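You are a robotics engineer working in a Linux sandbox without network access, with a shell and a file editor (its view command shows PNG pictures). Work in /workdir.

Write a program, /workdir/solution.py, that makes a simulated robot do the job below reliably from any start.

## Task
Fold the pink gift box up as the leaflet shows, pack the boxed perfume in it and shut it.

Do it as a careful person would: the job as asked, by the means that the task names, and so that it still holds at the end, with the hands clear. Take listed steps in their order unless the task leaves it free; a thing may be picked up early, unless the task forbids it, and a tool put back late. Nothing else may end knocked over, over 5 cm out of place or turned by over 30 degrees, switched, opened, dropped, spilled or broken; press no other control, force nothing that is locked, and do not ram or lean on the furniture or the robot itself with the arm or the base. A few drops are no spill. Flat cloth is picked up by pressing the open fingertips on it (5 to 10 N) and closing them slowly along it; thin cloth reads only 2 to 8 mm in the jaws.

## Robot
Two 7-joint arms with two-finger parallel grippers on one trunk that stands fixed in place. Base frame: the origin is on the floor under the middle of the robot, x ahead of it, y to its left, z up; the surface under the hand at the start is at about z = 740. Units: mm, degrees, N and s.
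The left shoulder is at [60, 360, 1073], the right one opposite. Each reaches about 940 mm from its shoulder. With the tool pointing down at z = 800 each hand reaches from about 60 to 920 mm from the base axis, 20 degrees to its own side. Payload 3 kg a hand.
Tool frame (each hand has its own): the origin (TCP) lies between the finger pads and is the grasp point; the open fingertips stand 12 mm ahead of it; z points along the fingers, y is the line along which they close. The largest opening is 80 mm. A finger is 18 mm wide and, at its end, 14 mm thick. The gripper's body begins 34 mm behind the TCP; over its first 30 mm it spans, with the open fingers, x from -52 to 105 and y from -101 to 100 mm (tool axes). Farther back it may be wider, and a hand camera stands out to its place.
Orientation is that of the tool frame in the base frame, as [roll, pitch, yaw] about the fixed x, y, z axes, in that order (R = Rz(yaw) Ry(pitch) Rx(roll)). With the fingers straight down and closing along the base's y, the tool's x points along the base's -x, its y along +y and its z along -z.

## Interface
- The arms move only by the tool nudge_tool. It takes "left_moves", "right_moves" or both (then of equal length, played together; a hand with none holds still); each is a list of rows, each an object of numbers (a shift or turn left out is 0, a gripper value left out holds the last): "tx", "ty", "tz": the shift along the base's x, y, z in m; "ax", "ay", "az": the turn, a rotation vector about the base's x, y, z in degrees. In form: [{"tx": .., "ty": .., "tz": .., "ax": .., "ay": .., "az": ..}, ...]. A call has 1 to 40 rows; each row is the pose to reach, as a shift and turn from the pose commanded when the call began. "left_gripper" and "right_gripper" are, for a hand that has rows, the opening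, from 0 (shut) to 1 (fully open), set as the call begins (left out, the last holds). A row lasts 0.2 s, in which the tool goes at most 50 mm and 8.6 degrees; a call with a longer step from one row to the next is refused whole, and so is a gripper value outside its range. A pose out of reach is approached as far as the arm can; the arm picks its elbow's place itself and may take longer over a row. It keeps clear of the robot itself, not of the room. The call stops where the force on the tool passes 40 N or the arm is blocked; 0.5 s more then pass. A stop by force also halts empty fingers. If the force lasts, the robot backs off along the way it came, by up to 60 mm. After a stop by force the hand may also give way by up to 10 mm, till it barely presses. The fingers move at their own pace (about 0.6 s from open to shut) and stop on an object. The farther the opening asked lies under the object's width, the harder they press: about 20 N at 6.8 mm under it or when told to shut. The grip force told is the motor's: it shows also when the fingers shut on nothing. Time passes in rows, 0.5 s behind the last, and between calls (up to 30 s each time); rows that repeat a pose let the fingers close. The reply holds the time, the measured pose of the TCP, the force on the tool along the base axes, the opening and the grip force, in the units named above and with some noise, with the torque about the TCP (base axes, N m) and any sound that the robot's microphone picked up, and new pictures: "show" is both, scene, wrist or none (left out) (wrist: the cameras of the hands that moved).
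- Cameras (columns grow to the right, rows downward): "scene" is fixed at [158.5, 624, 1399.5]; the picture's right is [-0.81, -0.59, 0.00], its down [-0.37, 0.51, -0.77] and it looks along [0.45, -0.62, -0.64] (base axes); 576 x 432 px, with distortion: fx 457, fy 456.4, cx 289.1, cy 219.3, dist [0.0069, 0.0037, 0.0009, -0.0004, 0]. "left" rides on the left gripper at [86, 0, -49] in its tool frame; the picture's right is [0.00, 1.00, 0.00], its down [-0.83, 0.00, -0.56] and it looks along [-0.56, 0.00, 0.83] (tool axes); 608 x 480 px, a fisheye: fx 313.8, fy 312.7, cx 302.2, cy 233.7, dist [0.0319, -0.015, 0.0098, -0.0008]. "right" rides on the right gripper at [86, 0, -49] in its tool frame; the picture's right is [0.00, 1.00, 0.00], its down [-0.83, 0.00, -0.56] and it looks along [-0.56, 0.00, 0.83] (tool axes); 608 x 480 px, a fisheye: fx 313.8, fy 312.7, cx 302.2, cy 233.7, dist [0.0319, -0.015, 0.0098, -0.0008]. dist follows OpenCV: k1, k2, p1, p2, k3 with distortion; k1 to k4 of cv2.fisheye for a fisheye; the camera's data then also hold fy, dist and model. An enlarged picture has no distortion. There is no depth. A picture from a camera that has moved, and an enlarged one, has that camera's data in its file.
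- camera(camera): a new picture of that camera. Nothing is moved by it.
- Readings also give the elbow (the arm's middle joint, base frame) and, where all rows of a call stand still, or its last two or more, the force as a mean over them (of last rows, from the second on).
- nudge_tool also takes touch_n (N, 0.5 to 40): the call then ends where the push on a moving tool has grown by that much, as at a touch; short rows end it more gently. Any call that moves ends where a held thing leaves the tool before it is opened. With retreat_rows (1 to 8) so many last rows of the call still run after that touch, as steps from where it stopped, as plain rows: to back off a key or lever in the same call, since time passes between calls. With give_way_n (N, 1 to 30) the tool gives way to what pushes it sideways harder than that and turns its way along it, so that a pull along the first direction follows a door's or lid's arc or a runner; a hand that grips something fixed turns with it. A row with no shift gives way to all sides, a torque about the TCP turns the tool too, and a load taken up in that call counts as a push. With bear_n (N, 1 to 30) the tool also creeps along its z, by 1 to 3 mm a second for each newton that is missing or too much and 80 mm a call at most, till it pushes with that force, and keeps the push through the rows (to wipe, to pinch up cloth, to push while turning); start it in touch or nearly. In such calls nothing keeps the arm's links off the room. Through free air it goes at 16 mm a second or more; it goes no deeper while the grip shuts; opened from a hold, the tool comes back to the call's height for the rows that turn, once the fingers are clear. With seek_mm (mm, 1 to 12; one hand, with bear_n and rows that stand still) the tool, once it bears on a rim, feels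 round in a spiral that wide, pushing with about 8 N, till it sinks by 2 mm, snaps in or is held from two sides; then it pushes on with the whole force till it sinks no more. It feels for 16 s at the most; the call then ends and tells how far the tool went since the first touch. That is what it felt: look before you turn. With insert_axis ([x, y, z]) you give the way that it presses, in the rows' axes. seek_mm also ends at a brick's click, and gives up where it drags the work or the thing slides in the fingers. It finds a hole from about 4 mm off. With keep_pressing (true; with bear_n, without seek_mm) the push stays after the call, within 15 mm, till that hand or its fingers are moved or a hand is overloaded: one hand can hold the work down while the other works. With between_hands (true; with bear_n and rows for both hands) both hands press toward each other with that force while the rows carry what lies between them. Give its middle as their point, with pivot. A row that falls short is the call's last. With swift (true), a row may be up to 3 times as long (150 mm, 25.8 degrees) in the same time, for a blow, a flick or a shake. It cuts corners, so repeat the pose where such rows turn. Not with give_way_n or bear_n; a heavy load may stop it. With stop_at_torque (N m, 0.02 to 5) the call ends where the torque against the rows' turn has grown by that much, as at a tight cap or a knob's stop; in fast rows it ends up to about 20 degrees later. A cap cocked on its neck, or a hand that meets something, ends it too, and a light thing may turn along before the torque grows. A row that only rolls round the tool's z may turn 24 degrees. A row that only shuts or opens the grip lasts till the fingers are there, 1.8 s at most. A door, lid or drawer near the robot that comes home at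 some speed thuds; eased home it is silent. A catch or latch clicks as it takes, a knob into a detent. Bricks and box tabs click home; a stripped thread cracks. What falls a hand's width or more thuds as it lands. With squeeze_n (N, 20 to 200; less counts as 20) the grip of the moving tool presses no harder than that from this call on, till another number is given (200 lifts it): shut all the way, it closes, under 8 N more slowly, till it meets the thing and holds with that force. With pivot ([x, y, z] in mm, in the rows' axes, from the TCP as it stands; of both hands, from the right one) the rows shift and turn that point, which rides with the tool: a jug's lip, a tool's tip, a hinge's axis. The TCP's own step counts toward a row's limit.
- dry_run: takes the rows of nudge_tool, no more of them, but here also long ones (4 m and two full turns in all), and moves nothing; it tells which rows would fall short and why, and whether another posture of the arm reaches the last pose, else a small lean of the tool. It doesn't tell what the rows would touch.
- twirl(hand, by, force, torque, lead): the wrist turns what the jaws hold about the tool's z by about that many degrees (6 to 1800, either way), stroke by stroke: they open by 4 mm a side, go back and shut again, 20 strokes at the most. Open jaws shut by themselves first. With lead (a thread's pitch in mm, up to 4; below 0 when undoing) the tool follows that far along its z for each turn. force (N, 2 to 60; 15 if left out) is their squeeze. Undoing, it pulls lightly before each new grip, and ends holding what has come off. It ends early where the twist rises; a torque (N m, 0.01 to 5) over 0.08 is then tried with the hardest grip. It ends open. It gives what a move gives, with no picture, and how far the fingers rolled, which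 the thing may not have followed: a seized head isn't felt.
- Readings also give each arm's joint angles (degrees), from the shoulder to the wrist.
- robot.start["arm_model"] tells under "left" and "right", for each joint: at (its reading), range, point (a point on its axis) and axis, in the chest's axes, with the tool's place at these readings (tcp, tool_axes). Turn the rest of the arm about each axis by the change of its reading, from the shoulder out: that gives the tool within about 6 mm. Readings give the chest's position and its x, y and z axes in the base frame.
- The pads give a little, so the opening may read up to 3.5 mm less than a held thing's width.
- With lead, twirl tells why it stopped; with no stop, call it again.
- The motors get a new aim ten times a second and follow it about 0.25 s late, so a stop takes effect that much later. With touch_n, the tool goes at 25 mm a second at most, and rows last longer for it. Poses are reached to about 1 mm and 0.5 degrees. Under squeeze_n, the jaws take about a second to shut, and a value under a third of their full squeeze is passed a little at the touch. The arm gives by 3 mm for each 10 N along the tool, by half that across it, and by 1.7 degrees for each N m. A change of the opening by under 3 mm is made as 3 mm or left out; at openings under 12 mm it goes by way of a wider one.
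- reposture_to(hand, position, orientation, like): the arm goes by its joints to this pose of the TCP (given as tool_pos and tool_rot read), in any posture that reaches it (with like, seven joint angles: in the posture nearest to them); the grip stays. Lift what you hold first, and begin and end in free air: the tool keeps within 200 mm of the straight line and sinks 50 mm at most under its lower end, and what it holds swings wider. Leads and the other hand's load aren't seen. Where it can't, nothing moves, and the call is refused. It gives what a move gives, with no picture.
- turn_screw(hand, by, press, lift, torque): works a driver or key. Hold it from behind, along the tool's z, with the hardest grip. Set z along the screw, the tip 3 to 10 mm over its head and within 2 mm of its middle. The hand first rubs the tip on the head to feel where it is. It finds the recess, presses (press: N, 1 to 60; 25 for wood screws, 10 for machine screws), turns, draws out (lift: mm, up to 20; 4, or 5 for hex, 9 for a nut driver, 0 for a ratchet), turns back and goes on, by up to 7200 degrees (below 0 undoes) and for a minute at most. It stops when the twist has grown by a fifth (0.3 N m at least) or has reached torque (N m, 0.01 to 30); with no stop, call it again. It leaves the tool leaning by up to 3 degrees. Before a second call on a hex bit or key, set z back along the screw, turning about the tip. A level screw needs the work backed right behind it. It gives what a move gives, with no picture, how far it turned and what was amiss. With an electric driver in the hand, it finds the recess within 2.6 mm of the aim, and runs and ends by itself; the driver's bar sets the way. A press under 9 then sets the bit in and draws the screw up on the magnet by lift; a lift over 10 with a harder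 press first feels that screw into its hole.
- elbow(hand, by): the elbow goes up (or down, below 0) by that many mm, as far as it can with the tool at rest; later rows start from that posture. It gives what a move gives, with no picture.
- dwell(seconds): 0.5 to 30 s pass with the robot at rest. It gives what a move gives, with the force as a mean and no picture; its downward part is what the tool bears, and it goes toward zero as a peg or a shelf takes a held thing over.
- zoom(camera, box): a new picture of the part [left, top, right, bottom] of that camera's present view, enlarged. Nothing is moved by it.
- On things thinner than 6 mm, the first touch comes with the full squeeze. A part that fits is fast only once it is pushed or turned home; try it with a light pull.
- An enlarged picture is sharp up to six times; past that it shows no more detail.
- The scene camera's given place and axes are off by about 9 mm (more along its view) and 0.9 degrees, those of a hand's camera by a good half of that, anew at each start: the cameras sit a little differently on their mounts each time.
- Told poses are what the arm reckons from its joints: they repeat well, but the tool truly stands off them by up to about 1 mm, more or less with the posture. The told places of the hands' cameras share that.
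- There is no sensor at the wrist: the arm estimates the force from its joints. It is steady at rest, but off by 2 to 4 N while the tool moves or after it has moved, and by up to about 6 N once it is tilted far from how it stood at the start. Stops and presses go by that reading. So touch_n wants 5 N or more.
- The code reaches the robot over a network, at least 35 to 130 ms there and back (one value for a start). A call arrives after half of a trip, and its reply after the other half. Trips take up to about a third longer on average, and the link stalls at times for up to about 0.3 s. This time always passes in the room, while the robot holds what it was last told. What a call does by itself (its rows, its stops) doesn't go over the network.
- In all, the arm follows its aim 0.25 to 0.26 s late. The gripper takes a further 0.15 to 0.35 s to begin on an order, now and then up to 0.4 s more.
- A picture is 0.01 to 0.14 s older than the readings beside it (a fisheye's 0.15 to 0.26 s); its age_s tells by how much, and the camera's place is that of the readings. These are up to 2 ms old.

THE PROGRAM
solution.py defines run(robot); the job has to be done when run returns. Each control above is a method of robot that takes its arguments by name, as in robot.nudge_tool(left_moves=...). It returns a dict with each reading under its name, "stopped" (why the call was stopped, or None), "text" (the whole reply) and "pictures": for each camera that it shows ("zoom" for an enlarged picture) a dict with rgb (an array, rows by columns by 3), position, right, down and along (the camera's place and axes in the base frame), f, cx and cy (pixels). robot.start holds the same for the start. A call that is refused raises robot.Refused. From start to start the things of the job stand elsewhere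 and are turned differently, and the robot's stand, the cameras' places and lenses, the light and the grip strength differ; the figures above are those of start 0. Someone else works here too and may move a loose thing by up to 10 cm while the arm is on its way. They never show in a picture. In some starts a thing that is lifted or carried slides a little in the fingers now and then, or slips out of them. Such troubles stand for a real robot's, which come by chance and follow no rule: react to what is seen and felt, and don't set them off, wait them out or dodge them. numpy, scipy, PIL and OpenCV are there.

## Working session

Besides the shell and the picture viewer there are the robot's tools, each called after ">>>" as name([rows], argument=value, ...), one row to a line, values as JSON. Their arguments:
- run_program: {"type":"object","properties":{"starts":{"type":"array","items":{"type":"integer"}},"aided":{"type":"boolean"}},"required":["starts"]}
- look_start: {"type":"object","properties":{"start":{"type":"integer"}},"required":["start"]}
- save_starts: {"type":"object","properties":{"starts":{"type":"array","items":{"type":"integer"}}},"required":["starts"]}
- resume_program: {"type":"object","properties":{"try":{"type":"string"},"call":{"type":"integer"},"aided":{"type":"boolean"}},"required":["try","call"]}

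Start 0 reads:
clock: 0.0
left_tool_pos: [471.1, 283.0, 975.1]
left_tool_rot: [-180.0, 0.0, 180.0]
left_wrist_force: [0.0, 0.0, 0.0]
left_torque: [0.0, 0.0, 0.0]
left_opening: 80.1
left_grasp_force: 0.1
left_joint angles: [6.1, -14.1, 4.6, 149.8, 1.6, 44.3, 9.4]
left_elbow: [62.0, 353.0, 1399.9]
right_tool_pos: [628.7, -186.7, 1080.9]
right_tool_rot: [180.0, 0.0, -180.0]
right_wrist_force: [0.0, 0.0, 0.0]
right_torque: [0.0, 0.0, 0.0]
right_opening: 80.1
right_grasp_force: 0.0
right_joint angles: [12.4, 7.7, 4.8, 107.3, -0.7, 65.1, 17.4]
right_elbow: [179.0, -326.9, 1375.2]
chest position: [-0.2, 0.0, 1073.0]
chest axes: [[1.0, 0.0, 0.0], [0.0, 1.0, 0.0], [0.0, 0.0, 1.0]]
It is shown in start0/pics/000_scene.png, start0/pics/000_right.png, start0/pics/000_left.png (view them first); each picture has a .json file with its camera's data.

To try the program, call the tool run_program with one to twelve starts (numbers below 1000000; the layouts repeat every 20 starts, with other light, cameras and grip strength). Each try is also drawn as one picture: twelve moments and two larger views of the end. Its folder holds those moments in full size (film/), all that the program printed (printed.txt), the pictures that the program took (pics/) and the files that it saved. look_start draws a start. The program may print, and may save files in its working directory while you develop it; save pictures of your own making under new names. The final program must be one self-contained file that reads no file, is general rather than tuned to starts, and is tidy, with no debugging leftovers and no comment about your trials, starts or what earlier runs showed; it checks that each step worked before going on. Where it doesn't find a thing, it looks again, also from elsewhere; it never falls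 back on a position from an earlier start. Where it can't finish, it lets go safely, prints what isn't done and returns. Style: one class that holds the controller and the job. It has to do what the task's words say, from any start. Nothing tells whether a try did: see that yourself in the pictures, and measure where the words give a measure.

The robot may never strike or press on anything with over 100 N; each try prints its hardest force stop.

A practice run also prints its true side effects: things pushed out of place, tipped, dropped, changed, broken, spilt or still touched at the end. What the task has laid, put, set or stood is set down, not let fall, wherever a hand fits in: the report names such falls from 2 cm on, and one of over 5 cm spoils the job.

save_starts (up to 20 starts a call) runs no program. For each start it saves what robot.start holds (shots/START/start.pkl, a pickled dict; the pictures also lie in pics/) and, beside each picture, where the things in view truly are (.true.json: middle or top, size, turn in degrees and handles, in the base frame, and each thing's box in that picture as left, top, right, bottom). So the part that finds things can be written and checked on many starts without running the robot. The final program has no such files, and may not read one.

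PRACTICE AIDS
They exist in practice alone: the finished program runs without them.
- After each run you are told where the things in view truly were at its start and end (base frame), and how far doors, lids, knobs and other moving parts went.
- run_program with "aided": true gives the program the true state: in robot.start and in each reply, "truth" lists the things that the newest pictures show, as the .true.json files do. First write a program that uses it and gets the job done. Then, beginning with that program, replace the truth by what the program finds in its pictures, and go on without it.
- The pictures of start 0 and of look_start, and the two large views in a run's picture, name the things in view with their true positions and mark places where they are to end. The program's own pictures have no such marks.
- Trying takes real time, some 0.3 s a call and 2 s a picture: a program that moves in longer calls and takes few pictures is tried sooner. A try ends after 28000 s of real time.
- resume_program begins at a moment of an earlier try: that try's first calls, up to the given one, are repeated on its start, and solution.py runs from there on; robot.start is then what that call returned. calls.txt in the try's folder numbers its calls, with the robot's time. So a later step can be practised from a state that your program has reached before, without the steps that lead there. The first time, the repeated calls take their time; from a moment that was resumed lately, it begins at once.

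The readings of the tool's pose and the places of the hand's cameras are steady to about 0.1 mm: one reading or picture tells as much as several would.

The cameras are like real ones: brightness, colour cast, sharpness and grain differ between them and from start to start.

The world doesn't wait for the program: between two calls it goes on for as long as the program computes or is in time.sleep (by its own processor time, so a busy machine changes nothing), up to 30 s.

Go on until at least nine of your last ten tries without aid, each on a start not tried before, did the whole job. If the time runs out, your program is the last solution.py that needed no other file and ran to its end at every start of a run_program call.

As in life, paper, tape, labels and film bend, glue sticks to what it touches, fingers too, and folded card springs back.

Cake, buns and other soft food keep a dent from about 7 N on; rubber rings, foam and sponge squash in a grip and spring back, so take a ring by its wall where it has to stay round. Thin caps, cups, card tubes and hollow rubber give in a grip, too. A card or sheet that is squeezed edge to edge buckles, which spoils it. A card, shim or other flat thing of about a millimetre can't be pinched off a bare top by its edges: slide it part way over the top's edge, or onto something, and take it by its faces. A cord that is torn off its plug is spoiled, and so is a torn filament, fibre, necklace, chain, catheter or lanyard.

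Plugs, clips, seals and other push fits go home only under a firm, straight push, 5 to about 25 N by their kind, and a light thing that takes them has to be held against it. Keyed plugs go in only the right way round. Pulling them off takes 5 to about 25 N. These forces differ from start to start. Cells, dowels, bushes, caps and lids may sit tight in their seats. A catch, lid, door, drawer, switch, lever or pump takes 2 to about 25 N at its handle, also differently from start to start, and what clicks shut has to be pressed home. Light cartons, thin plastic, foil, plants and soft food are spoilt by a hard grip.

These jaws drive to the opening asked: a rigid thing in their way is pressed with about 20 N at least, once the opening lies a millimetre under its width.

```bash
cd /workdir; ls -laR . | head -50; cat start0/pics/*.json; nproc; free -g
```

```text
.:
total 16
drwxr-xr-x  4 agent agent 4096 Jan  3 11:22 .
drwxr-xr-x 22 root  root  4096 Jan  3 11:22 ..
drwxr-xr-x  2 agent agent 4096 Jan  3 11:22 pics
drwxr-xr-x  3 agent agent 4096 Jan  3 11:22 start0

./pics:
total 8
drwxr-xr-x 2 agent agent 4096 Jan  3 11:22 .
drwxr-xr-x 4 agent agent 4096 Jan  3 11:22 ..

./start0:
total 12
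drwxr-xr-x 3 agent agent 4096 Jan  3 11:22 .
drwxr-xr-x 4 agent agent 4096 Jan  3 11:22 ..
drwxr-xr-x 2 agent agent 4096 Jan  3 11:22 pics

./start0/pics:
total 1148
drwxr-xr-x 2 agent agent   4096 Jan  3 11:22 .
drwxr-xr-x 3 agent agent   4096 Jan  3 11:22 ..
-rw-r--r-- 1 agent agent    269 Jan  1  1970 000_left.json
-rw-r--r-- 1 agent agent 336207 Jan  1  1970 000_left.png
-rw-r--r-- 1 agent agent    269 Jan  1  1970 000_right.json
-rw-r--r-- 1 agent agent 385965 Jan  1  1970 000_right.png
-rw-r--r-- 1 agent agent    274 Jan  1  1970 000_scene.json
-rw-r--r-- 1 agent agent 424770 Jan  1  1970 000_scene.png
{"position": [384.3, 283.2, 1024.1], "right": [0.0011, 1.0, -0.0001], "down": [0.827, -0.0009, 0.5622], "along": [0.5622, -0.0007, -0.827], "f": 313.8, "cx": 302.2, "cy": 233.7, "fy": 312.7, "dist": [0.0319, -0.015, 0.0098, -0.0008], "model": "fisheye", "age_s": 0.249}{"position": [542.9, -187.3, 1128.9], "right": [0.0014, 1.0, -0.0], "down": [0.8271, -0.0012, 0.5621], "along": [0.5621, -0.0008, -0.8271], "f": 313.8, "cx": 302.2, "cy": 233.7, "fy": 312.7, "dist": [0.0319, -0.015, 0.0098, -0.0008], "model": "fisheye", "age_s": 0.181}{"position": [158.5, 624.0, 1399.5], "right": [-0.8084, -0.5886, 0.0], "down": [-0.374, 0.5137, -0.7722], "along": [0.4545, -0.6242, -0.6354], "f": 457.0, "cx": 289.1, "cy": 219.3, "fy": 456.4, "dist": [0.0069, 0.0037, 0.0009, -0.0004, 0], "model": "radial", "age_s": 0.024}2
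               total        used        free      shared  buff/cache   available
Mem:               3           0           3           0           0           3
Swap:              0           0           0
```

View /workdir/start0/pics/000_scene.png

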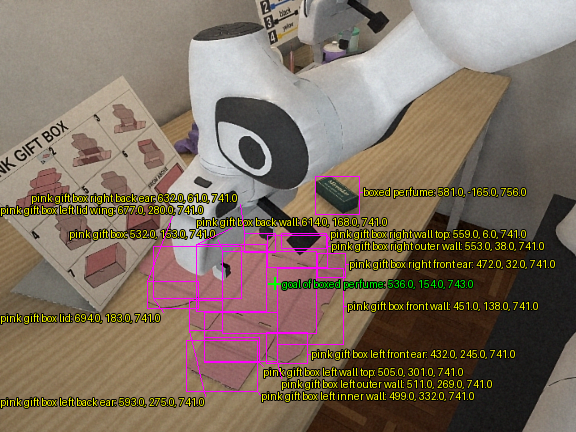

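View /workdir/start0/pics/000_right.png

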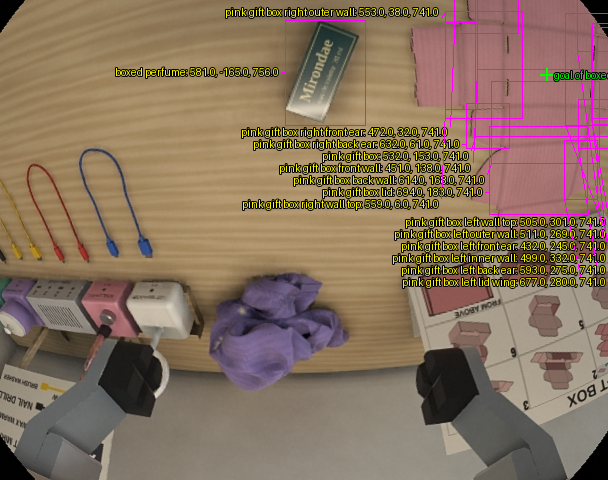

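View /workdir/start0/pics/000_left.png

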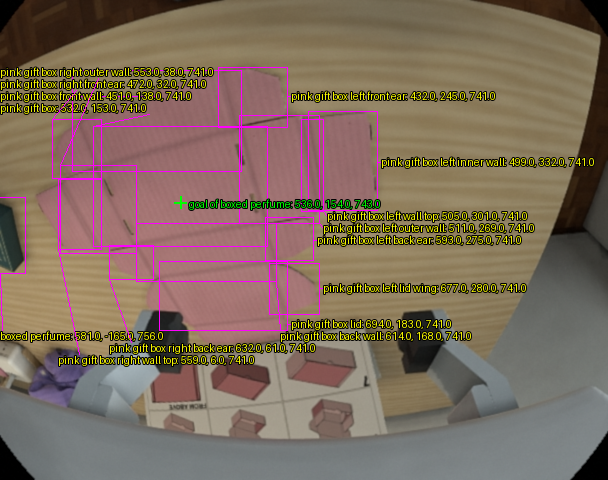

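>>> save_starts(starts=[0,1,2,3,4,5,6,7,8,9,10,11,12,13,14,15,16,17,18,19])

```text
shots/0: start.pkl, pics/000_scene.true.json, pics/000_right.true.json, pics/000_left.true.json
shots/1: start.pkl, pics/000_scene.true.json, pics/000_right.true.json, pics/000_left.true.json
shots/2: start.pkl, pics/000_scene.true.json, pics/000_right.true.json, pics/000_left.true.json
shots/3: start.pkl, pics/000_scene.true.json, pics/000_right.true.json, pics/000_left.true.json
shots/4: start.pkl, pics/000_scene.true.json, pics/000_right.true.json, pics/000_left.true.json
shots/5: start.pkl, pics/000_scene.true.json, pics/000_right.true.json, pics/000_left.true.json
shots/6: start.pkl, pics/000_scene.true.json, pics/000_right.true.json, pics/000_left.true.json
shots/7: start.pkl, pics/000_scene.true.json, pics/000_right.true.json, pics/000_left.true.json
shots/8: start.pkl, pics/000_scene.true.json, pics/000_right.true.json, pics/000_left.true.json
shots/9: start.pkl, pics/000_scene.true.json, pics/000_right.true.json, pics/000_left.true.json
shots/10: start.pkl, pics/000_scene.true.json, pics/000_right.true.json, pics/000_left.true.json
shots/11: start.pkl, pics/000_scene.true.json, pics/000_right.true.json, pics/000_left.true.json
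shots/12: start.pkl, pics/000_scene.true.json, pics/000_right.true.json, pics/000_left.true.json
shots/13: start.pkl, pics/000_scene.true.json, pics/000_right.true.json, pics/000_left.true.json
shots/14: start.pkl, pics/000_scene.true.json, pics/000_right.true.json, pics/000_left.true.json
shots/15: start.pkl, pics/000_scene.true.json, pics/000_right.true.json, pics/000_left.true.json
shots/16: start.pkl, pics/000_scene.true.json, pics/000_right.true.json, pics/000_left.true.json
shots/17: start.pkl, pics/000_scene.true.json, pics/000_right.true.json, pics/000_left.true.json
shots/18: start.pkl, pics/000_scene.true.json, pics/000_right.true.json, pics/000_left.true.json
shots/19: start.pkl, pics/000_scene.true.json, pics/000_right.true.json, pics/000_left.true.json
```

```bash
cd /workdir; ls shots/0 shots/0/pics; cat shots/0/pics/000_scene.true.json; echo; cat shots/0/pics/000_left.true.json; python3 -c "
import pickle
d=pickle.load(open('shots/0/start.pkl','rb'))
for k,v in d.items():
    if k=='pictures':
        for c,p in v.items(): print(c,{kk:(vv if kk!='rgb' else vv.shape) for kk,vv in p.items()})
    else: print(k,v)
"; python3 -V; pip list 2>/dev/null
```

```text
shots/0:
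pics
start.pkl

shots/0/pics:
000_left.json
000_left.png
000_left.true.json
000_right.json
000_right.png
000_right.true.json
000_scene.json
000_scene.png
000_scene.true.json
{"time_s": 0.0, "things": [{"name": "pink gift box", "centre": [532.0, 153.0, 741.0], "size": [176.0, 108.0, 3.0], "yaw": -80.0, "tilt": 0, "foot_top_z": [740.0, 743.0], "box": [222, 251, 316, 333]}, {"name": "boxed perfume", "centre": [581.0, -165.0, 756.0], "size": [105.0, 45.0, 32.0], "yaw": 160.0, "tilt": 0, "foot_top_z": [740.0, 772.0], "box": [315, 176, 359, 214]}, {"name": "pink gift box inside", "top": [536.0, 154.0, 743.0], "size": [132.0, 81.0], "yaw": -80.0}, {"name": "pink gift box left wall top", "centre": [505.0, 301.0, 741.0], "moves": "turns", "axis": [0.98, 0.18, 0.0], "pivot": [505.0, 297.0, 741.0], "now": 0.0, "shut_open": [90.0, 0.0], "box": [204, 337, 259, 362]}, {"name": "pink gift box left outer wall", "centre": [511.0, 269.0, 741.0], "moves": "turns", "axis": [0.98, 0.18, 0.0], "pivot": [516.0, 240.0, 741.0], "now": -0.0, "shut_open": [90.0, 0.0], "box": [204, 312, 277, 361]}, {"name": "pink gift box left front ear", "centre": [432.0, 245.0, 741.0], "handles": [[433.0, 264.0, 741.0]], "moves": "turns", "axis": [0.98, 0.18, 0.0], "pivot": [434.0, 222.0, 741.0], "now": -0.0, "shut_open": [90.0, 0.0], "box": [266, 332, 307, 363]}, {"name": "pink gift box left inner wall", "centre": [499.0, 332.0, 741.0], "handles": [[495.0, 352.0, 741.0]], "moves": "turns", "axis": [0.98, 0.18, 0.0], "pivot": [504.0, 304.0, 741.0], "now": 0.0, "shut_open": [90.0, 0.0], "box": [186, 340, 257, 391]}, {"name": "pink gift box left back ear", "centre": [593.0, 275.0, 741.0], "handles": [[585.0, 292.0, 741.0]], "moves": "turns", "axis": [0.98, 0.18, 0.0], "pivot": [599.0, 252.0, 741.0], "now": 0.0, "shut_open":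 [90.0, 0.0], "box": [189, 300, 222, 330]}, {"name": "pink gift box front wall", "centre": [451.0, 138.0, 741.0], "moves": "turns", "axis": [-0.18, 0.98, 0.0], "pivot": [479.0, 143.0, 741.0], "now": 0.0, "shut_open": [90.0, 0.0], "box": [277, 268, 343, 344]}, {"name": "pink gift box back wall", "centre": [614.0, 168.0, 741.0], "moves": "turns", "axis": [0.18, -0.98, 0.0], "pivot": [585.0, 163.0, 741.0], "now": -0.0, "shut_open": [90.0, 0.0], "box": [196, 244, 266, 311]}, {"name": "pink gift box left lid wing", "centre": [677.0, 280.0, 741.0], "handles": [[684.0, 301.0, 741.0]], "moves": "turns", "axis": [0.98, 0.18, 0.0], "pivot": [678.0, 259.0, 741.0], "now": 0.0, "shut_open": [90.0, 0.0], "box": [147, 281, 198, 308]}, {"name": "pink gift box lid", "centre": [694.0, 183.0, 741.0], "moves": "turns", "axis": [0.18, -0.98, 0.0], "pivot": [642.0, 174.0, 741.0], "now": -0.0, "shut_open": [90.0, 0.0], "box": [153, 246, 241, 298]}, {"name": "pink gift box right front ear", "centre": [472.0, 32.0, 741.0], "handles": [[479.0, 14.0, 741.0]], "moves": "turns", "axis": [-0.98, -0.18, 0.0], "pivot": [465.0, 55.0, 741.0], "now": -0.0, "shut_open": [90.0, 0.0], "box": [317, 253, 345, 277]}, {"name": "pink gift box right outer wall", "centre": [553.0, 38.0, 741.0], "moves": "turns", "axis": [-0.98, -0.18, 0.0], "pivot": [548.0, 66.0, 741.0], "now": -0.0, "shut_open": [90.0, 0.0], "box": [267, 235, 327, 267]}, {"name": "pink gift box right back ear", "centre": [632.0, 61.0, 741.0], "handles": [[632.0, 43.0, 741.0]], "moves": "turns", "axis": [-0.98, -0.18, 0.0], "pivot": [630.0, 85.0, 741.0], "now": 0.0, "shut_open": [90.0, 0.0], "box": [244, 233, 275, 252]}, {"name": "pink gift box right wall top", "centre": [559.0, 6.0, 741.0], "moves": "turns", "axis": [-0.98, -0.18, 0.0], "pivot": [559.0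, 9.0, 741.0], "now": 0.0, "shut_open": [90.0, 0.0], "box": [281, 233, 326, 248]}]}
{"time_s": 0.0, "things": [{"name": "pink gift box", "centre": [532.0, 153.0, 741.0], "size": [176.0, 108.0, 3.0], "yaw": -80.0, "tilt": 0, "foot_top_z": [740.0, 743.0], "box": [93, 126, 267, 246]}, {"name": "boxed perfume", "centre": [581.0, -165.0, 756.0], "size": [105.0, 45.0, 32.0], "yaw": 160.0, "tilt": 0, "foot_top_z": [740.0, 772.0], "box": [-20, 197, 25, 273]}, {"name": "pink gift box inside", "top": [536.0, 154.0, 743.0], "size": [132.0, 81.0], "yaw": -80.0}, {"name": "pink gift box left wall top", "centre": [505.0, 301.0, 741.0], "moves": "turns", "axis": [0.98, 0.18, 0.0], "pivot": [505.0, 297.0, 741.0], "now": 0.0, "shut_open": [90.0, 0.0], "box": [301, 119, 323, 211]}, {"name": "pink gift box left outer wall", "centre": [511.0, 269.0, 741.0], "moves": "turns", "axis": [0.98, 0.18, 0.0], "pivot": [516.0, 240.0, 741.0], "now": -0.0, "shut_open": [90.0, 0.0], "box": [239, 115, 319, 223]}, {"name": "pink gift box left front ear", "centre": [432.0, 245.0, 741.0], "handles": [[433.0, 264.0, 741.0]], "moves": "turns", "axis": [0.98, 0.18, 0.0], "pivot": [434.0, 222.0, 741.0], "now": -0.0, "shut_open": [90.0, 0.0], "box": [218, 67, 287, 127]}, {"name": "pink gift box left inner wall", "centre": [499.0, 332.0, 741.0], "handles": [[495.0, 352.0, 741.0]], "moves": "turns", "axis": [0.98, 0.18, 0.0], "pivot": [504.0, 304.0, 741.0], "now": 0.0, "shut_open": [90.0, 0.0], "box": [308, 111, 377, 210]}, {"name": "pink gift box left back ear", "centre": [593.0, 275.0, 741.0], "handles": [[585.0, 292.0, 741.0]], "moves": "turns", "axis": [0.98, 0.18, 0.0], "pivot": [599.0, 252.0, 741.0], "now": 0.0, "shut_open": [90.0, 0.0], "box": [265, 217, 313, 260]}, {"name": "pink gift box front wall", "centre":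 [451.0, 138.0, 741.0], "moves": "turns", "axis": [-0.18, 0.98, 0.0], "pivot": [479.0, 143.0, 741.0], "now": 0.0, "shut_open": [90.0, 0.0], "box": [72, 70, 241, 171]}, {"name": "pink gift box back wall", "centre": [614.0, 168.0, 741.0], "moves": "turns", "axis": [0.18, -0.98, 0.0], "pivot": [585.0, 163.0, 741.0], "now": -0.0, "shut_open": [90.0, 0.0], "box": [136, 223, 276, 281]}, {"name": "pink gift box left lid wing", "centre": [677.0, 280.0, 741.0], "handles": [[684.0, 301.0, 741.0]], "moves": "turns", "axis": [0.98, 0.18, 0.0], "pivot": [678.0, 259.0, 741.0], "now": 0.0, "shut_open": [90.0, 0.0], "box": [269, 263, 319, 314]}, {"name": "pink gift box lid", "centre": [694.0, 183.0, 741.0], "moves": "turns", "axis": [0.18, -0.98, 0.0], "pivot": [642.0, 174.0, 741.0], "now": -0.0, "shut_open": [90.0, 0.0], "box": [159, 261, 287, 330]}, {"name": "pink gift box right front ear", "centre": [472.0, 32.0, 741.0], "handles": [[479.0, 14.0, 741.0]], "moves": "turns", "axis": [-0.98, -0.18, 0.0], "pivot": [465.0, 55.0, 741.0], "now": -0.0, "shut_open": [90.0, 0.0], "box": [52, 119, 101, 178]}, {"name": "pink gift box right outer wall", "centre": [553.0, 38.0, 741.0], "moves": "turns", "axis": [-0.98, -0.18, 0.0], "pivot": [548.0, 66.0, 741.0], "now": -0.0, "shut_open": [90.0, 0.0], "box": [60, 165, 136, 253]}, {"name": "pink gift box right back ear", "centre": [632.0, 61.0, 741.0], "handles": [[632.0, 43.0, 741.0]], "moves": "turns", "axis": [-0.98, -0.18, 0.0], "pivot": [630.0, 85.0, 741.0], "now": 0.0, "shut_open": [90.0, 0.0], "box": [109, 245, 153, 279]}, {"name": "pink gift box right wall top", "centre": [559.0, 6.0, 741.0], "moves": "turns", "axis": [-0.98, -0.18, 0.0], "pivot": [559.0, 9.0, 741.0], "now": 0.0, "shut_open": [90.0, 0.0], "box": [58, 179, 101, 249]}]}stopped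 None
text clock: 0.0
left_tool_pos: [471.1, 283.0, 975.1]
left_tool_rot: [-180.0, 0.0, 180.0]
left_wrist_force: [0.0, 0.0, 0.0]
left_torque: [0.0, 0.0, 0.0]
left_opening: 80.1
left_grasp_force: 0.1
left_joint angles: [6.1, -14.1, 4.6, 149.8, 1.6, 44.3, 9.4]
left_elbow: [62.0, 353.0, 1399.9]
right_tool_pos: [628.7, -186.7, 1080.9]
right_tool_rot: [180.0, 0.0, -180.0]
right_wrist_force: [0.0, 0.0, 0.0]
right_torque: [0.0, 0.0, 0.0]
right_opening: 80.1
right_grasp_force: 0.0
right_joint angles: [12.4, 7.7, 4.8, 107.3, -0.7, 65.1, 17.4]
right_elbow: [179.0, -326.9, 1375.2]
chest position: [-0.2, 0.0, 1073.0]
chest axes: [[1.0, 0.0, 0.0], [0.0, 1.0, 0.0], [0.0, 0.0, 1.0]]
clock 0.0
left_tool_pos [471.1, 283.0, 975.1]
left_tool_rot [-180.0, 0.0, 180.0]
left_wrist_force [0.0, 0.0, 0.0]
left_torque [0.0, 0.0, 0.0]
left_opening 80.1
left_grasp_force 0.1
left_joint angles [6.1, -14.1, 4.6, 149.8, 1.6, 44.3, 9.4]
left_elbow [62.0, 353.0, 1399.9]
right_tool_pos [628.7, -186.7, 1080.9]
right_tool_rot [180.0, 0.0, -180.0]
right_wrist_force [0.0, 0.0, 0.0]
right_torque [0.0, 0.0, 0.0]
right_opening 80.1
right_grasp_force 0.0
right_joint angles [12.4, 7.7, 4.8, 107.3, -0.7, 65.1, 17.4]
right_elbow [179.0, -326.9, 1375.2]
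chest position [-0.2, 0.0, 1073.0]
chest axes [[1.0, 0.0, 0.0], [0.0, 1.0, 0.0], [0.0, 0.0, 1.0]]
scene {'position': array([ 158.5,  624. , 1399.5]), 'right': array([-0.8084, -0.5886,  0.    ]), 'down': array([-0.374 ,  0.5137, -0.7722]), 'along': array([ 0.4545, -0.6242, -0.6354]), 'f': 457.0, 'cx': 289.1, 'cy': 219.3, 'fy': 456.4, 'dist': array([ 0.0069,  0.0037,  0.0009, -0.0004,  0.    ]), 'model': 'radial', 'age_s': 0.024, 'rgb': (432, 576, 3)}
right {'position': array([ 542.9, -187.3, 1128.9]), 'right': array([ 0.0014,  1.    , -0.    ]), 'down': array([ 0.8271, -0.0012,  0.5621]), 'along': array([ 5.621e-01, -8.000e-04, -8.271e-01]), 'f': 313.8, 'cx': 302.2, 'cy': 233.7, 'fy': 312.7, 'dist': array([ 0.0319, -0.015 ,  0.0098, -0.0008]), 'model': 'fisheye', 'age_s': 0.181, 'rgb': (480, 608, 3)}
left {'position': array([ 384.3,  283.2, 1024.1]), 'right': array([ 1.1e-03,  1.0e+00, -1.0e-04]), 'down': array([ 0.827 , -0.0009,  0.5622]), 'along': array([ 5.622e-01, -7.000e-04, -8.270e-01]), 'f': 313.8, 'cx': 302.2, 'cy': 233.7, 'fy': 312.7, 'dist': array([ 0.0319, -0.015 ,  0.0098, -0.0008]), 'model': 'fisheye', 'age_s': 0.249, 'rgb': (480, 608, 3)}
arm_model {'left': {'at': [6.11, -14.1, 4.61, 149.8, 1.57, 44.28, 9.41], 'range': [[-164.0, 164.0], [-99.0, 99.0], [-164.0, 164.0], [6.0, 174.0], [-164.0, 164.0], [-33.0, 179.0], [-209.0, 119.0]], 'point': [[60.0, 360.0, 0.0], [60.0, 360.0, 0.0], [-16.5, 368.2, 306.5], [62.1, 353.1, 326.5], [384.4, 297.3, 109.1], [384.4, 297.3, 109.1], [471.1, 282.8, 2.1]], 'axis': [[0.0, 0.0, -1.0], [0.1064, 0.9943, 0.0], [0.2422, -0.0259, -0.9699], [0.1835, 0.9828, 0.0196], [-0.6886, 0.1143, 0.7161], [0.1642, 0.9864, 0.0004], [0.0002, -0.0004, 1.0]], 'slides': [False, False, False, False, False, False, False], 'tcp': [471.1, 282.9, -97.9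], 'tool_axes': [[-1.0, 0.0006, 0.0002], [0.0006, 1.0, 0.0004], [-0.0002, 0.0004, -1.0]]}, 'right': {'at': [12.39, 7.66, 4.78, 107.33, -0.66, 65.06, 17.45], 'range': [[-164.0, 164.0], [-99.0, 99.0], [-164.0, 164.0], [6.0, 174.0], [-164.0, 164.0], [-33.0, 179.0], [-209.0, 119.0]], 'point': [[60.0, -360.0, 0.0], [60.0, -360.0, 0.0], [101.2, -351.0, 313.2], [179.3, -326.8, 302.2], [544.9, -213.1, 214.9], [544.9, -213.1, 214.9], [628.8, -186.7, 107.9]], 'axis': [[0.0, 0.0, 1.0], [-0.2145, 0.9767, 0.0], [0.1302, 0.0286, 0.9911], [-0.2944, 0.9556, 0.0111], [0.865, 0.2714, -0.4221], [-0.2991, 0.9542, 0.0006], [-0.0007, 0.0004, -1.0]], 'slides': [False, False, False, False, False, False, False], 'tcp': [628.8, -186.7, 7.9], 'tool_axes': [[-1.0, 0.0008, 0.0007], [0.0008, 1.0, 0.0004], [-0.0007, 0.0004, -1.0]]}}
Python 3.13.15
```

```bash
cd /workdir; python3 -c "
import numpy, scipy, PIL, cv2
print(numpy.__version__, scipy.__version__, PIL.__version__, cv2.__version__)
for m in ['matplotlib','mujoco','sklearn','skimage','torch','numba','trimesh']:
    try:
        __import__(m); print(m,'yes')
    except Exception as e: print(m,'no')
"
which gcc g++ cc
mkdir -p tools view
cat > tools/mont.py <<'E'
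import pickle,sys,numpy as np,cv2
def mont(ims,cols,scale=1.0):
    ims=[cv2.resize(i,None,fx=scale,fy=scale,interpolation=cv2.INTER_AREA) if scale!=1 else i for i in ims]
    h=max(i.shape[0] for i in ims);w=max(i.shape[1] for i in ims)
    rows=(len(ims)+cols-1)//cols
    o=np.zeros((rows*h,cols*w,3),np.uint8)
    for k,i in enumerate(ims):
        r,c=divmod(k,cols);o[r*h:r*h+i.shape[0],c*w:c*w+i.shape[1]]=i
    return o
if __name__=='__main__':
    for cam in ['scene','left','right']:
        ims=[]
        for s in range(20):
            d=pickle.load(open(f'shots/{s}/start.pkl','rb'))
            im=d['pictures'][cam]['rgb'][:,:,::-1].copy()
            cv2.putText(im,str(s),(10,40),0,1.3,(0,255,255),3)
            ims.append(im)
        cv2.imwrite(f'view/all_{cam}.png',mont(ims,5,0.66))
E
python3 tools/mont.py
python3 - <<'E'
import json,pickle
for s in range(20):
    T={}
    for c in ['scene','left','right']:
        for t in json.load(open(f'shots/{s}/pics/000_{c}.true.json'))['things']: T[t['name']]=t
    d=pickle.load(open(f'shots/{s}/start.pkl','rb'))
    b=T.get('pink gift box',{});p=T.get('boxed perfume',{});i=T.get('pink gift box inside',{})
    print(s,b.get('centre'),b.get('size'),b.get('yaw'),b.get('foot_top_z'),'|',p.get('centre'),p.get('size'),p.get('yaw'),'|',i.get('size'),len(T),d['left_tool_pos'],d['right_tool_pos'],d['chest position'], [n for n in T if not n.startswith('pink')])
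E
```

```text
2.3.5 1.16.1 12.3.0 4.12.0
matplotlib no
mujoco yes
sklearn no
skimage no
torch no
numba no
trimesh no
0 [532.0, 153.0, 741.0] [176.0, 108.0, 3.0] -80.0 [740.0, 743.0] | [581.0, -165.0, 756.0] [105.0, 45.0, 32.0] 160.0 | [132.0, 81.0] 16 [471.1, 283.0, 975.1] [628.7, -186.7, 1080.9] [-0.2, 0.0, 1073.0] ['boxed perfume']
1 [476.0, 267.0, 741.0] [176.0, 108.0, 3.0] -88.0 [740.0, 743.0] | [526.0, -37.0, 756.0] [105.0, 45.0, 32.0] -68.0 | [132.0, 81.0] 16 [444.1, 503.4, 974.6] [585.5, -30.6, 1052.9] [-0.1, -0.2, 1073.1] ['boxed perfume']
2 [396.0, 89.0, 741.0] [176.0, 108.0, 3.0] -118.0 [740.0, 743.0] | [387.0, -276.0, 756.0] [105.0, 45.0, 32.0] 97.0 | [132.0, 81.0] 16 [661.0, 228.3, 1080.0] [583.7, -186.8, 1060.4] [-0.1, -0.1, 1073.1] ['boxed perfume', 'gift box leaflet', 'purple pyjama top']
3 [447.0, 87.0, 741.0] [176.0, 108.0, 3.0] -55.0 [740.0, 743.0] | [438.0, -158.0, 756.0] [105.0, 45.0, 32.0] 4.0 | [132.0, 81.0] 16 [560.5, 282.2, 1001.1] [545.7, -251.8, 980.9] [-0.2, -0.0, 1073.1] ['boxed perfume']
4 [485.0, 164.0, 741.0] [176.0, 108.0, 3.0] -67.0 [740.0, 743.0] | [530.0, -226.0, 756.0] [105.0, 45.0, 32.0] -30.0 | [132.0, 81.0] 16 [625.1, 313.3, 989.8] [523.2, -90.8, 1042.0] [-0.1, 0.1, 1073.1] ['boxed perfume']
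5 [534.0, 7.0, 741.0] [176.0, 108.0, 3.0] -116.0 [740.0, 743.0] | [543.0, -266.0, 756.0] [105.0, 45.0, 32.0] -115.0 | [132.0, 81.0] 16 [617.2, 158.3, 1060.5] [522.5, -330.0, 1075.5] [0.1, -0.1, 1073.0] ['boxed perfume', 'gift box leaflet']
6 [367.0, 229.0, 741.0] [176.0, 108.0, 3.0] -74.0 [740.0, 743.0] | [421.0, -158.0, 756.0] [105.0, 45.0, 32.0] -41.0 | [132.0, 81.0] 16 [501.4, 475.4, 1020.4] [482.6, -47.5, 1029.6] [0.2, 0.2, 1072.8] ['boxed perfume']
7 [431.0, 168.0, 741.0] [176.0, 108.0, 3.0] -133.0 [740.0, 743.0] | [458.0, -166.0, 756.0] [105.0, 45.0, 32.0] -88.0 | [132.0, 81.0] 16 [420.2, 295.4, 1071.8] [509.3, -108.5, 1037.3] [0.0, 0.0, 1073.1] ['boxed perfume']
8 [446.0, 101.0, 741.0] [176.0, 108.0, 3.0] -72.0 [740.0, 743.0] | [531.0, -172.0, 756.0] [105.0, 45.0, 32.0] 156.0 | [132.0, 81.0] 16 [464.6, 289.0, 996.8] [552.5, -196.7, 980.7] [-0.0, 0.1, 1073.0] ['boxed perfume']
9 [587.0, 192.0, 741.0] [176.0, 108.0, 3.0] -88.0 [740.0, 743.0] | [520.0, -167.0, 756.0] [105.0, 45.0, 32.0] 61.0 | [132.0, 81.0] 16 [579.7, 378.1, 1047.6] [558.4, -184.9, 1018.4] [0.1, -0.1, 1072.9] ['boxed perfume']
10 [517.0, 152.0, 741.0] [176.0, 108.0, 3.0] -44.0 [740.0, 743.0] | [482.0, -271.0, 756.0] [105.0, 45.0, 32.0] -145.0 | [132.0, 81.0] 16 [470.5, 285.1, 1078.8] [553.4, -229.3, 1019.4] [0.1, 0.0, 1073.2] ['boxed perfume']
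11 [493.0, 186.0, 741.0] [176.0, 108.0, 3.0] -82.0 [740.0, 743.0] | [564.0, -163.0, 756.0] [105.0, 45.0, 32.0] -72.0 | [132.0, 81.0] 16 [558.4, 355.2, 1011.4] [555.5, -117.4, 1070.9] [-0.0, -0.0, 1073.0] ['boxed perfume']
12 [472.0, 172.0, 741.0] [176.0, 108.0, 3.0] -41.0 [740.0, 743.0] | [552.0, -180.0, 756.0] [105.0, 45.0, 32.0] 123.0 | [132.0, 81.0] 16 [517.9, 307.7, 1073.5] [513.9, -166.5, 1025.5] [-0.1, 0.1, 1073.0] ['boxed perfume']
13 [387.0, 72.0, 741.0] [176.0, 108.0, 3.0] -86.0 [740.0, 743.0] | [418.0, -208.0, 756.0] [105.0, 45.0, 32.0] -101.0 | [132.0, 81.0] 16 [509.7, 175.5, 981.1] [547.0, -180.5, 975.5] [-0.1, -0.0, 1073.1] ['boxed perfume']
14 [426.0, 91.0, 741.0] [176.0, 108.0, 3.0] -113.0 [740.0, 743.0] | [439.0, -244.0, 756.0] [105.0, 45.0, 32.0] -170.0 | [132.0, 81.0] 16 [483.5, 234.2, 1009.0] [606.0, -269.0, 1044.3] [-0.1, 0.1, 1073.0] ['boxed perfume', 'purple pyjama top']
15 [438.0, 256.0, 741.0] [176.0, 108.0, 3.0] -55.0 [740.0, 743.0] | [534.0, -200.0, 756.0] [105.0, 45.0, 32.0] -38.0 | [132.0, 81.0] 16 [380.8, 344.0, 1056.4] [633.7, -29.6, 1006.8] [0.0, -0.0, 1073.0] ['boxed perfume']
16 [496.0, 251.0, 741.0] [176.0, 108.0, 3.0] -138.0 [740.0, 743.0] | [490.0, -116.0, 756.0] [105.0, 45.0, 32.0] 56.0 | [132.0, 81.0] 16 [447.0, 468.6, 1055.3] [480.6, -65.2, 1009.4] [0.1, -0.0, 1072.9] ['boxed perfume']
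17 [597.0, 159.0, 741.0] [176.0, 108.0, 3.0] -85.0 [740.0, 743.0] | [672.0, -133.0, 756.0] [105.0, 45.0, 32.0] 69.0 | [132.0, 81.0] 16 [595.0, 291.4, 1070.8] [684.5, -119.1, 1016.5] [0.2, 0.1, 1073.0] ['boxed perfume']
18 [428.0, 193.0, 741.0] [176.0, 108.0, 3.0] -122.0 [740.0, 743.0] | [497.0, -143.0, 756.0] [105.0, 45.0, 32.0] 41.0 | [132.0, 81.0] 16 [459.2, 352.7, 1000.0] [482.7, -43.9, 1003.5] [0.1, 0.0, 1072.9] ['boxed perfume']
19 [394.0, 106.0, 741.0] [176.0, 108.0, 3.0] -118.0 [740.0, 743.0] | [406.0, -233.0, 756.0] [105.0, 45.0, 32.0] 38.0 | [132.0, 81.0] 16 [571.3, 291.7, 1072.1] [635.8, -235.2, 997.3] [-0.0, -0.2, 1073.1] ['boxed perfume', 'purple pyjama top', 'blue plug', 'lit mirror', 'blue lead']which: no gcc in (/usr/local/sbin:/usr/local/bin:/usr/sbin:/usr/bin:/sbin:/bin)
which: no g++ in (/usr/local/sbin:/usr/local/bin:/usr/sbin:/usr/bin:/sbin:/bin)
which: no cc in (/usr/local/sbin:/usr/local/bin:/usr/sbin:/usr/bin:/sbin:/bin)
```

View /workdir/view/all_scene.png

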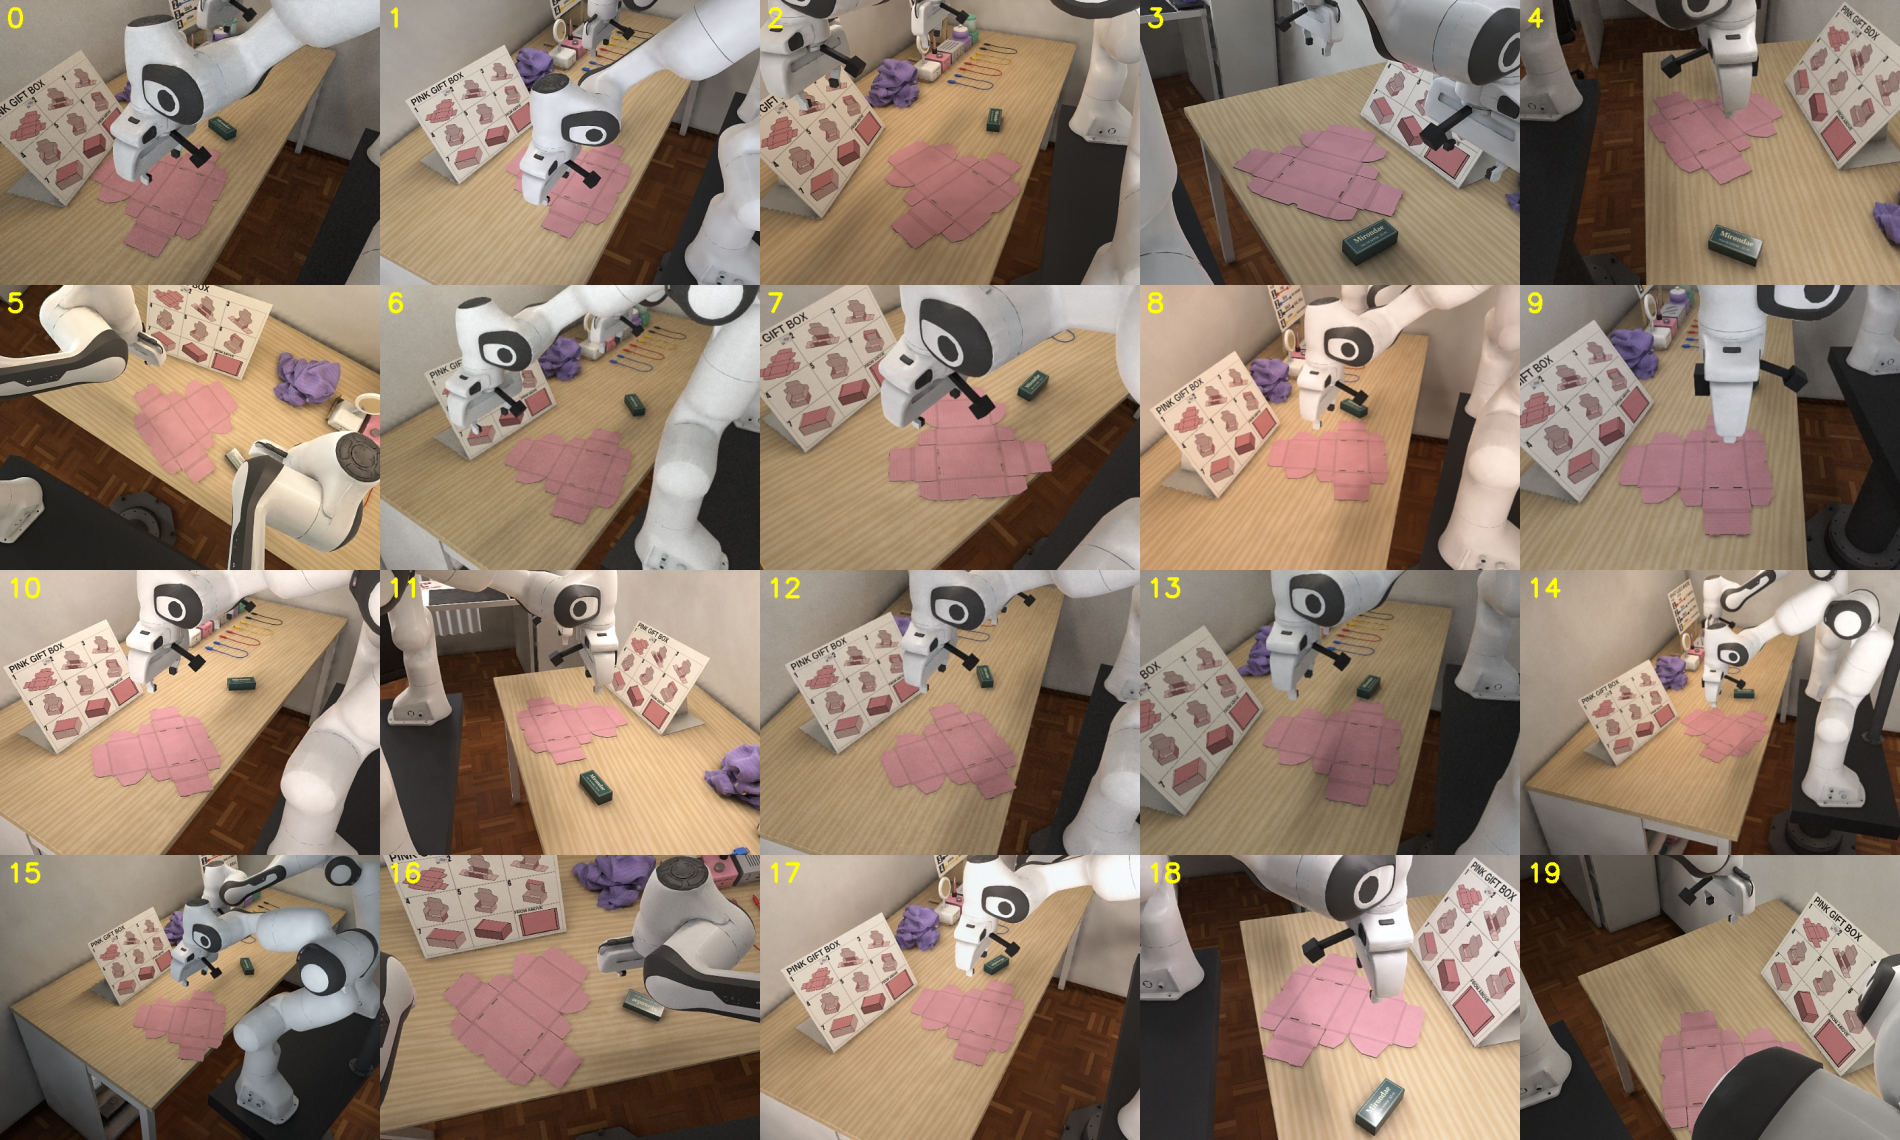

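```bash
cd /workdir; python3 - <<'E'
import json
for s in [2,5]:
  for c in ['scene','left','right']:
    for t in json.load(open(f'shots/{s}/pics/000_{c}.true.json'))['things']:
        if not t['name'].startswith('pink'): print(s,c,t)
E
cat > solution.py <<'E'
import numpy as np
def run(robot):
    print([k for k in robot.start])
    for t in robot.start.get('truth',[]): print(t)
    print([a for a in dir(robot) if not a.startswith('_')])
    r=robot.zoom(camera='scene',box=[0,0,300,160])
    print(r['text'])
    for b in ([0,0,140,105],[120,0,260,105],[0,60,140,165],[120,50,260,155]):
        robot.zoom(camera='scene',box=b)
    robot.zoom(camera='scene',box=[60,120,360,360])
E
```

```text
2 scene {'name': 'boxed perfume', 'centre': [387.0, -276.0, 756.0], 'size': [105.0, 45.0, 32.0], 'yaw': 97.0, 'tilt': 0, 'foot_top_z': [740.0, 772.0], 'box': [342, 164, 367, 201]}
2 scene {'name': 'gift box leaflet', 'centre': [822.0, 90.0, 873.0], 'size': [420.0, 193.0, 265.0], 'yaw': -85.0, 'tilt': 0, 'foot_top_z': [740.0, 1005.0], 'box': [-4, 99, 190, 332]}
2 scene {'name': 'purple pyjama top', 'centre': [825.0, -364.0, 784.0], 'corners': [[751.0, -256.0, 742.0], [754.0, -433.0, 801.0], [907.0, -444.0, 743.0], [904.0, -224.0, 747.0]], 'top_z': 884.0, 'own_corners': [[919.0, -366.0, 743.0], [813.0, -382.0, 742.0], [918.0, -244.0, 752.0], [887.0, -431.0, 741.0]], 'lies_open': 0.12, 'neck': [719.0, -322.0, 744.0], 'box': [158, 89, 242, 164]}
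2 left {'name': 'boxed perfume', 'centre': [387.0, -276.0, 756.0], 'size': [105.0, 45.0, 32.0], 'yaw': 97.0, 'tilt': 0, 'foot_top_z': [740.0, 772.0], 'box': [-17, -37, 11, 0]}
2 left {'name': 'gift box leaflet', 'centre': [822.0, 90.0, 873.0], 'size': [420.0, 193.0, 265.0], 'yaw': -85.0, 'tilt': 0, 'foot_top_z': [740.0, 1005.0], 'box': [22, 151, 384, 417]}
2 left {'name': 'purple pyjama top', 'centre': [825.0, -364.0, 784.0], 'corners': [[751.0, -256.0, 742.0], [754.0, -433.0, 801.0], [907.0, -444.0, 743.0], [904.0, -224.0, 747.0]], 'top_z': 884.0, 'own_corners': [[919.0, -366.0, 743.0], [813.0, -382.0, 742.0], [918.0, -244.0, 752.0], [887.0, -431.0, 741.0]], 'lies_open': 0.12, 'neck': [719.0, -322.0, 744.0], 'box': [-53, 169, 60, 295]}
2 right {'name': 'boxed perfume', 'centre': [387.0, -276.0, 756.0], 'size': [105.0, 45.0, 32.0], 'yaw': 97.0, 'tilt': 0, 'foot_top_z': [740.0, 772.0], 'box': [143, -81, 272, -8]}
2 right {'name': 'gift box leaflet', 'centre': [822.0, 90.0, 873.0], 'size': [420.0, 193.0, 265.0], 'yaw': -85.0, 'tilt': 0, 'foot_top_z': [740.0, 1005.0], 'box': [334, 213, 634, 461]}
2 right {'name': 'purple pyjama top', 'centre': [825.0, -364.0, 784.0], 'corners': [[751.0, -256.0, 742.0], [754.0, -433.0, 801.0], [907.0, -444.0, 743.0], [904.0, -224.0, 747.0]], 'top_z': 884.0, 'own_corners': [[919.0, -366.0, 743.0], [813.0, -382.0, 742.0], [918.0, -244.0, 752.0], [887.0, -431.0, 741.0]], 'lies_open': 0.12, 'neck': [719.0, -322.0, 744.0], 'box': [109, 217, 278, 350]}
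5 scene {'name': 'boxed perfume', 'centre': [543.0, -266.0, 756.0], 'size': [105.0, 45.0, 32.0], 'yaw': -115.0, 'tilt': 0, 'foot_top_z': [740.0, 772.0], 'box': [340, 246, 372, 282]}
5 scene {'name': 'gift box leaflet', 'centre': [913.0, 93.0, 873.0], 'size': [420.0, 193.0, 265.0], 'yaw': -82.0, 'tilt': 0, 'foot_top_z': [740.0, 1005.0], 'box': [221, -1, 414, 144]}
5 left {'name': 'boxed perfume', 'centre': [543.0, -266.0, 756.0], 'size': [105.0, 45.0, 32.0], 'yaw': -115.0, 'tilt': 0, 'foot_top_z': [740.0, 772.0], 'box': [-32, 53, 53, 143]}
5 left {'name': 'gift box leaflet', 'centre': [913.0, 93.0, 873.0], 'size': [420.0, 193.0, 265.0], 'yaw': -82.0, 'tilt': 0, 'foot_top_z': [740.0, 1005.0], 'box': [109, 236, 439, 455]}
5 right {'name': 'boxed perfume', 'centre': [543.0, -266.0, 756.0], 'size': [105.0, 45.0, 32.0], 'yaw': -115.0, 'tilt': 0, 'foot_top_z': [740.0, 772.0], 'box': [304, 100, 402, 176]}
5 right {'name': 'gift box leaflet', 'centre': [913.0, 93.0, 873.0], 'size': [420.0, 193.0, 265.0], 'yaw': -82.0, 'tilt': 0, 'foot_top_z': [740.0, 1005.0], 'box': [385, 267, 633, 474]}
```

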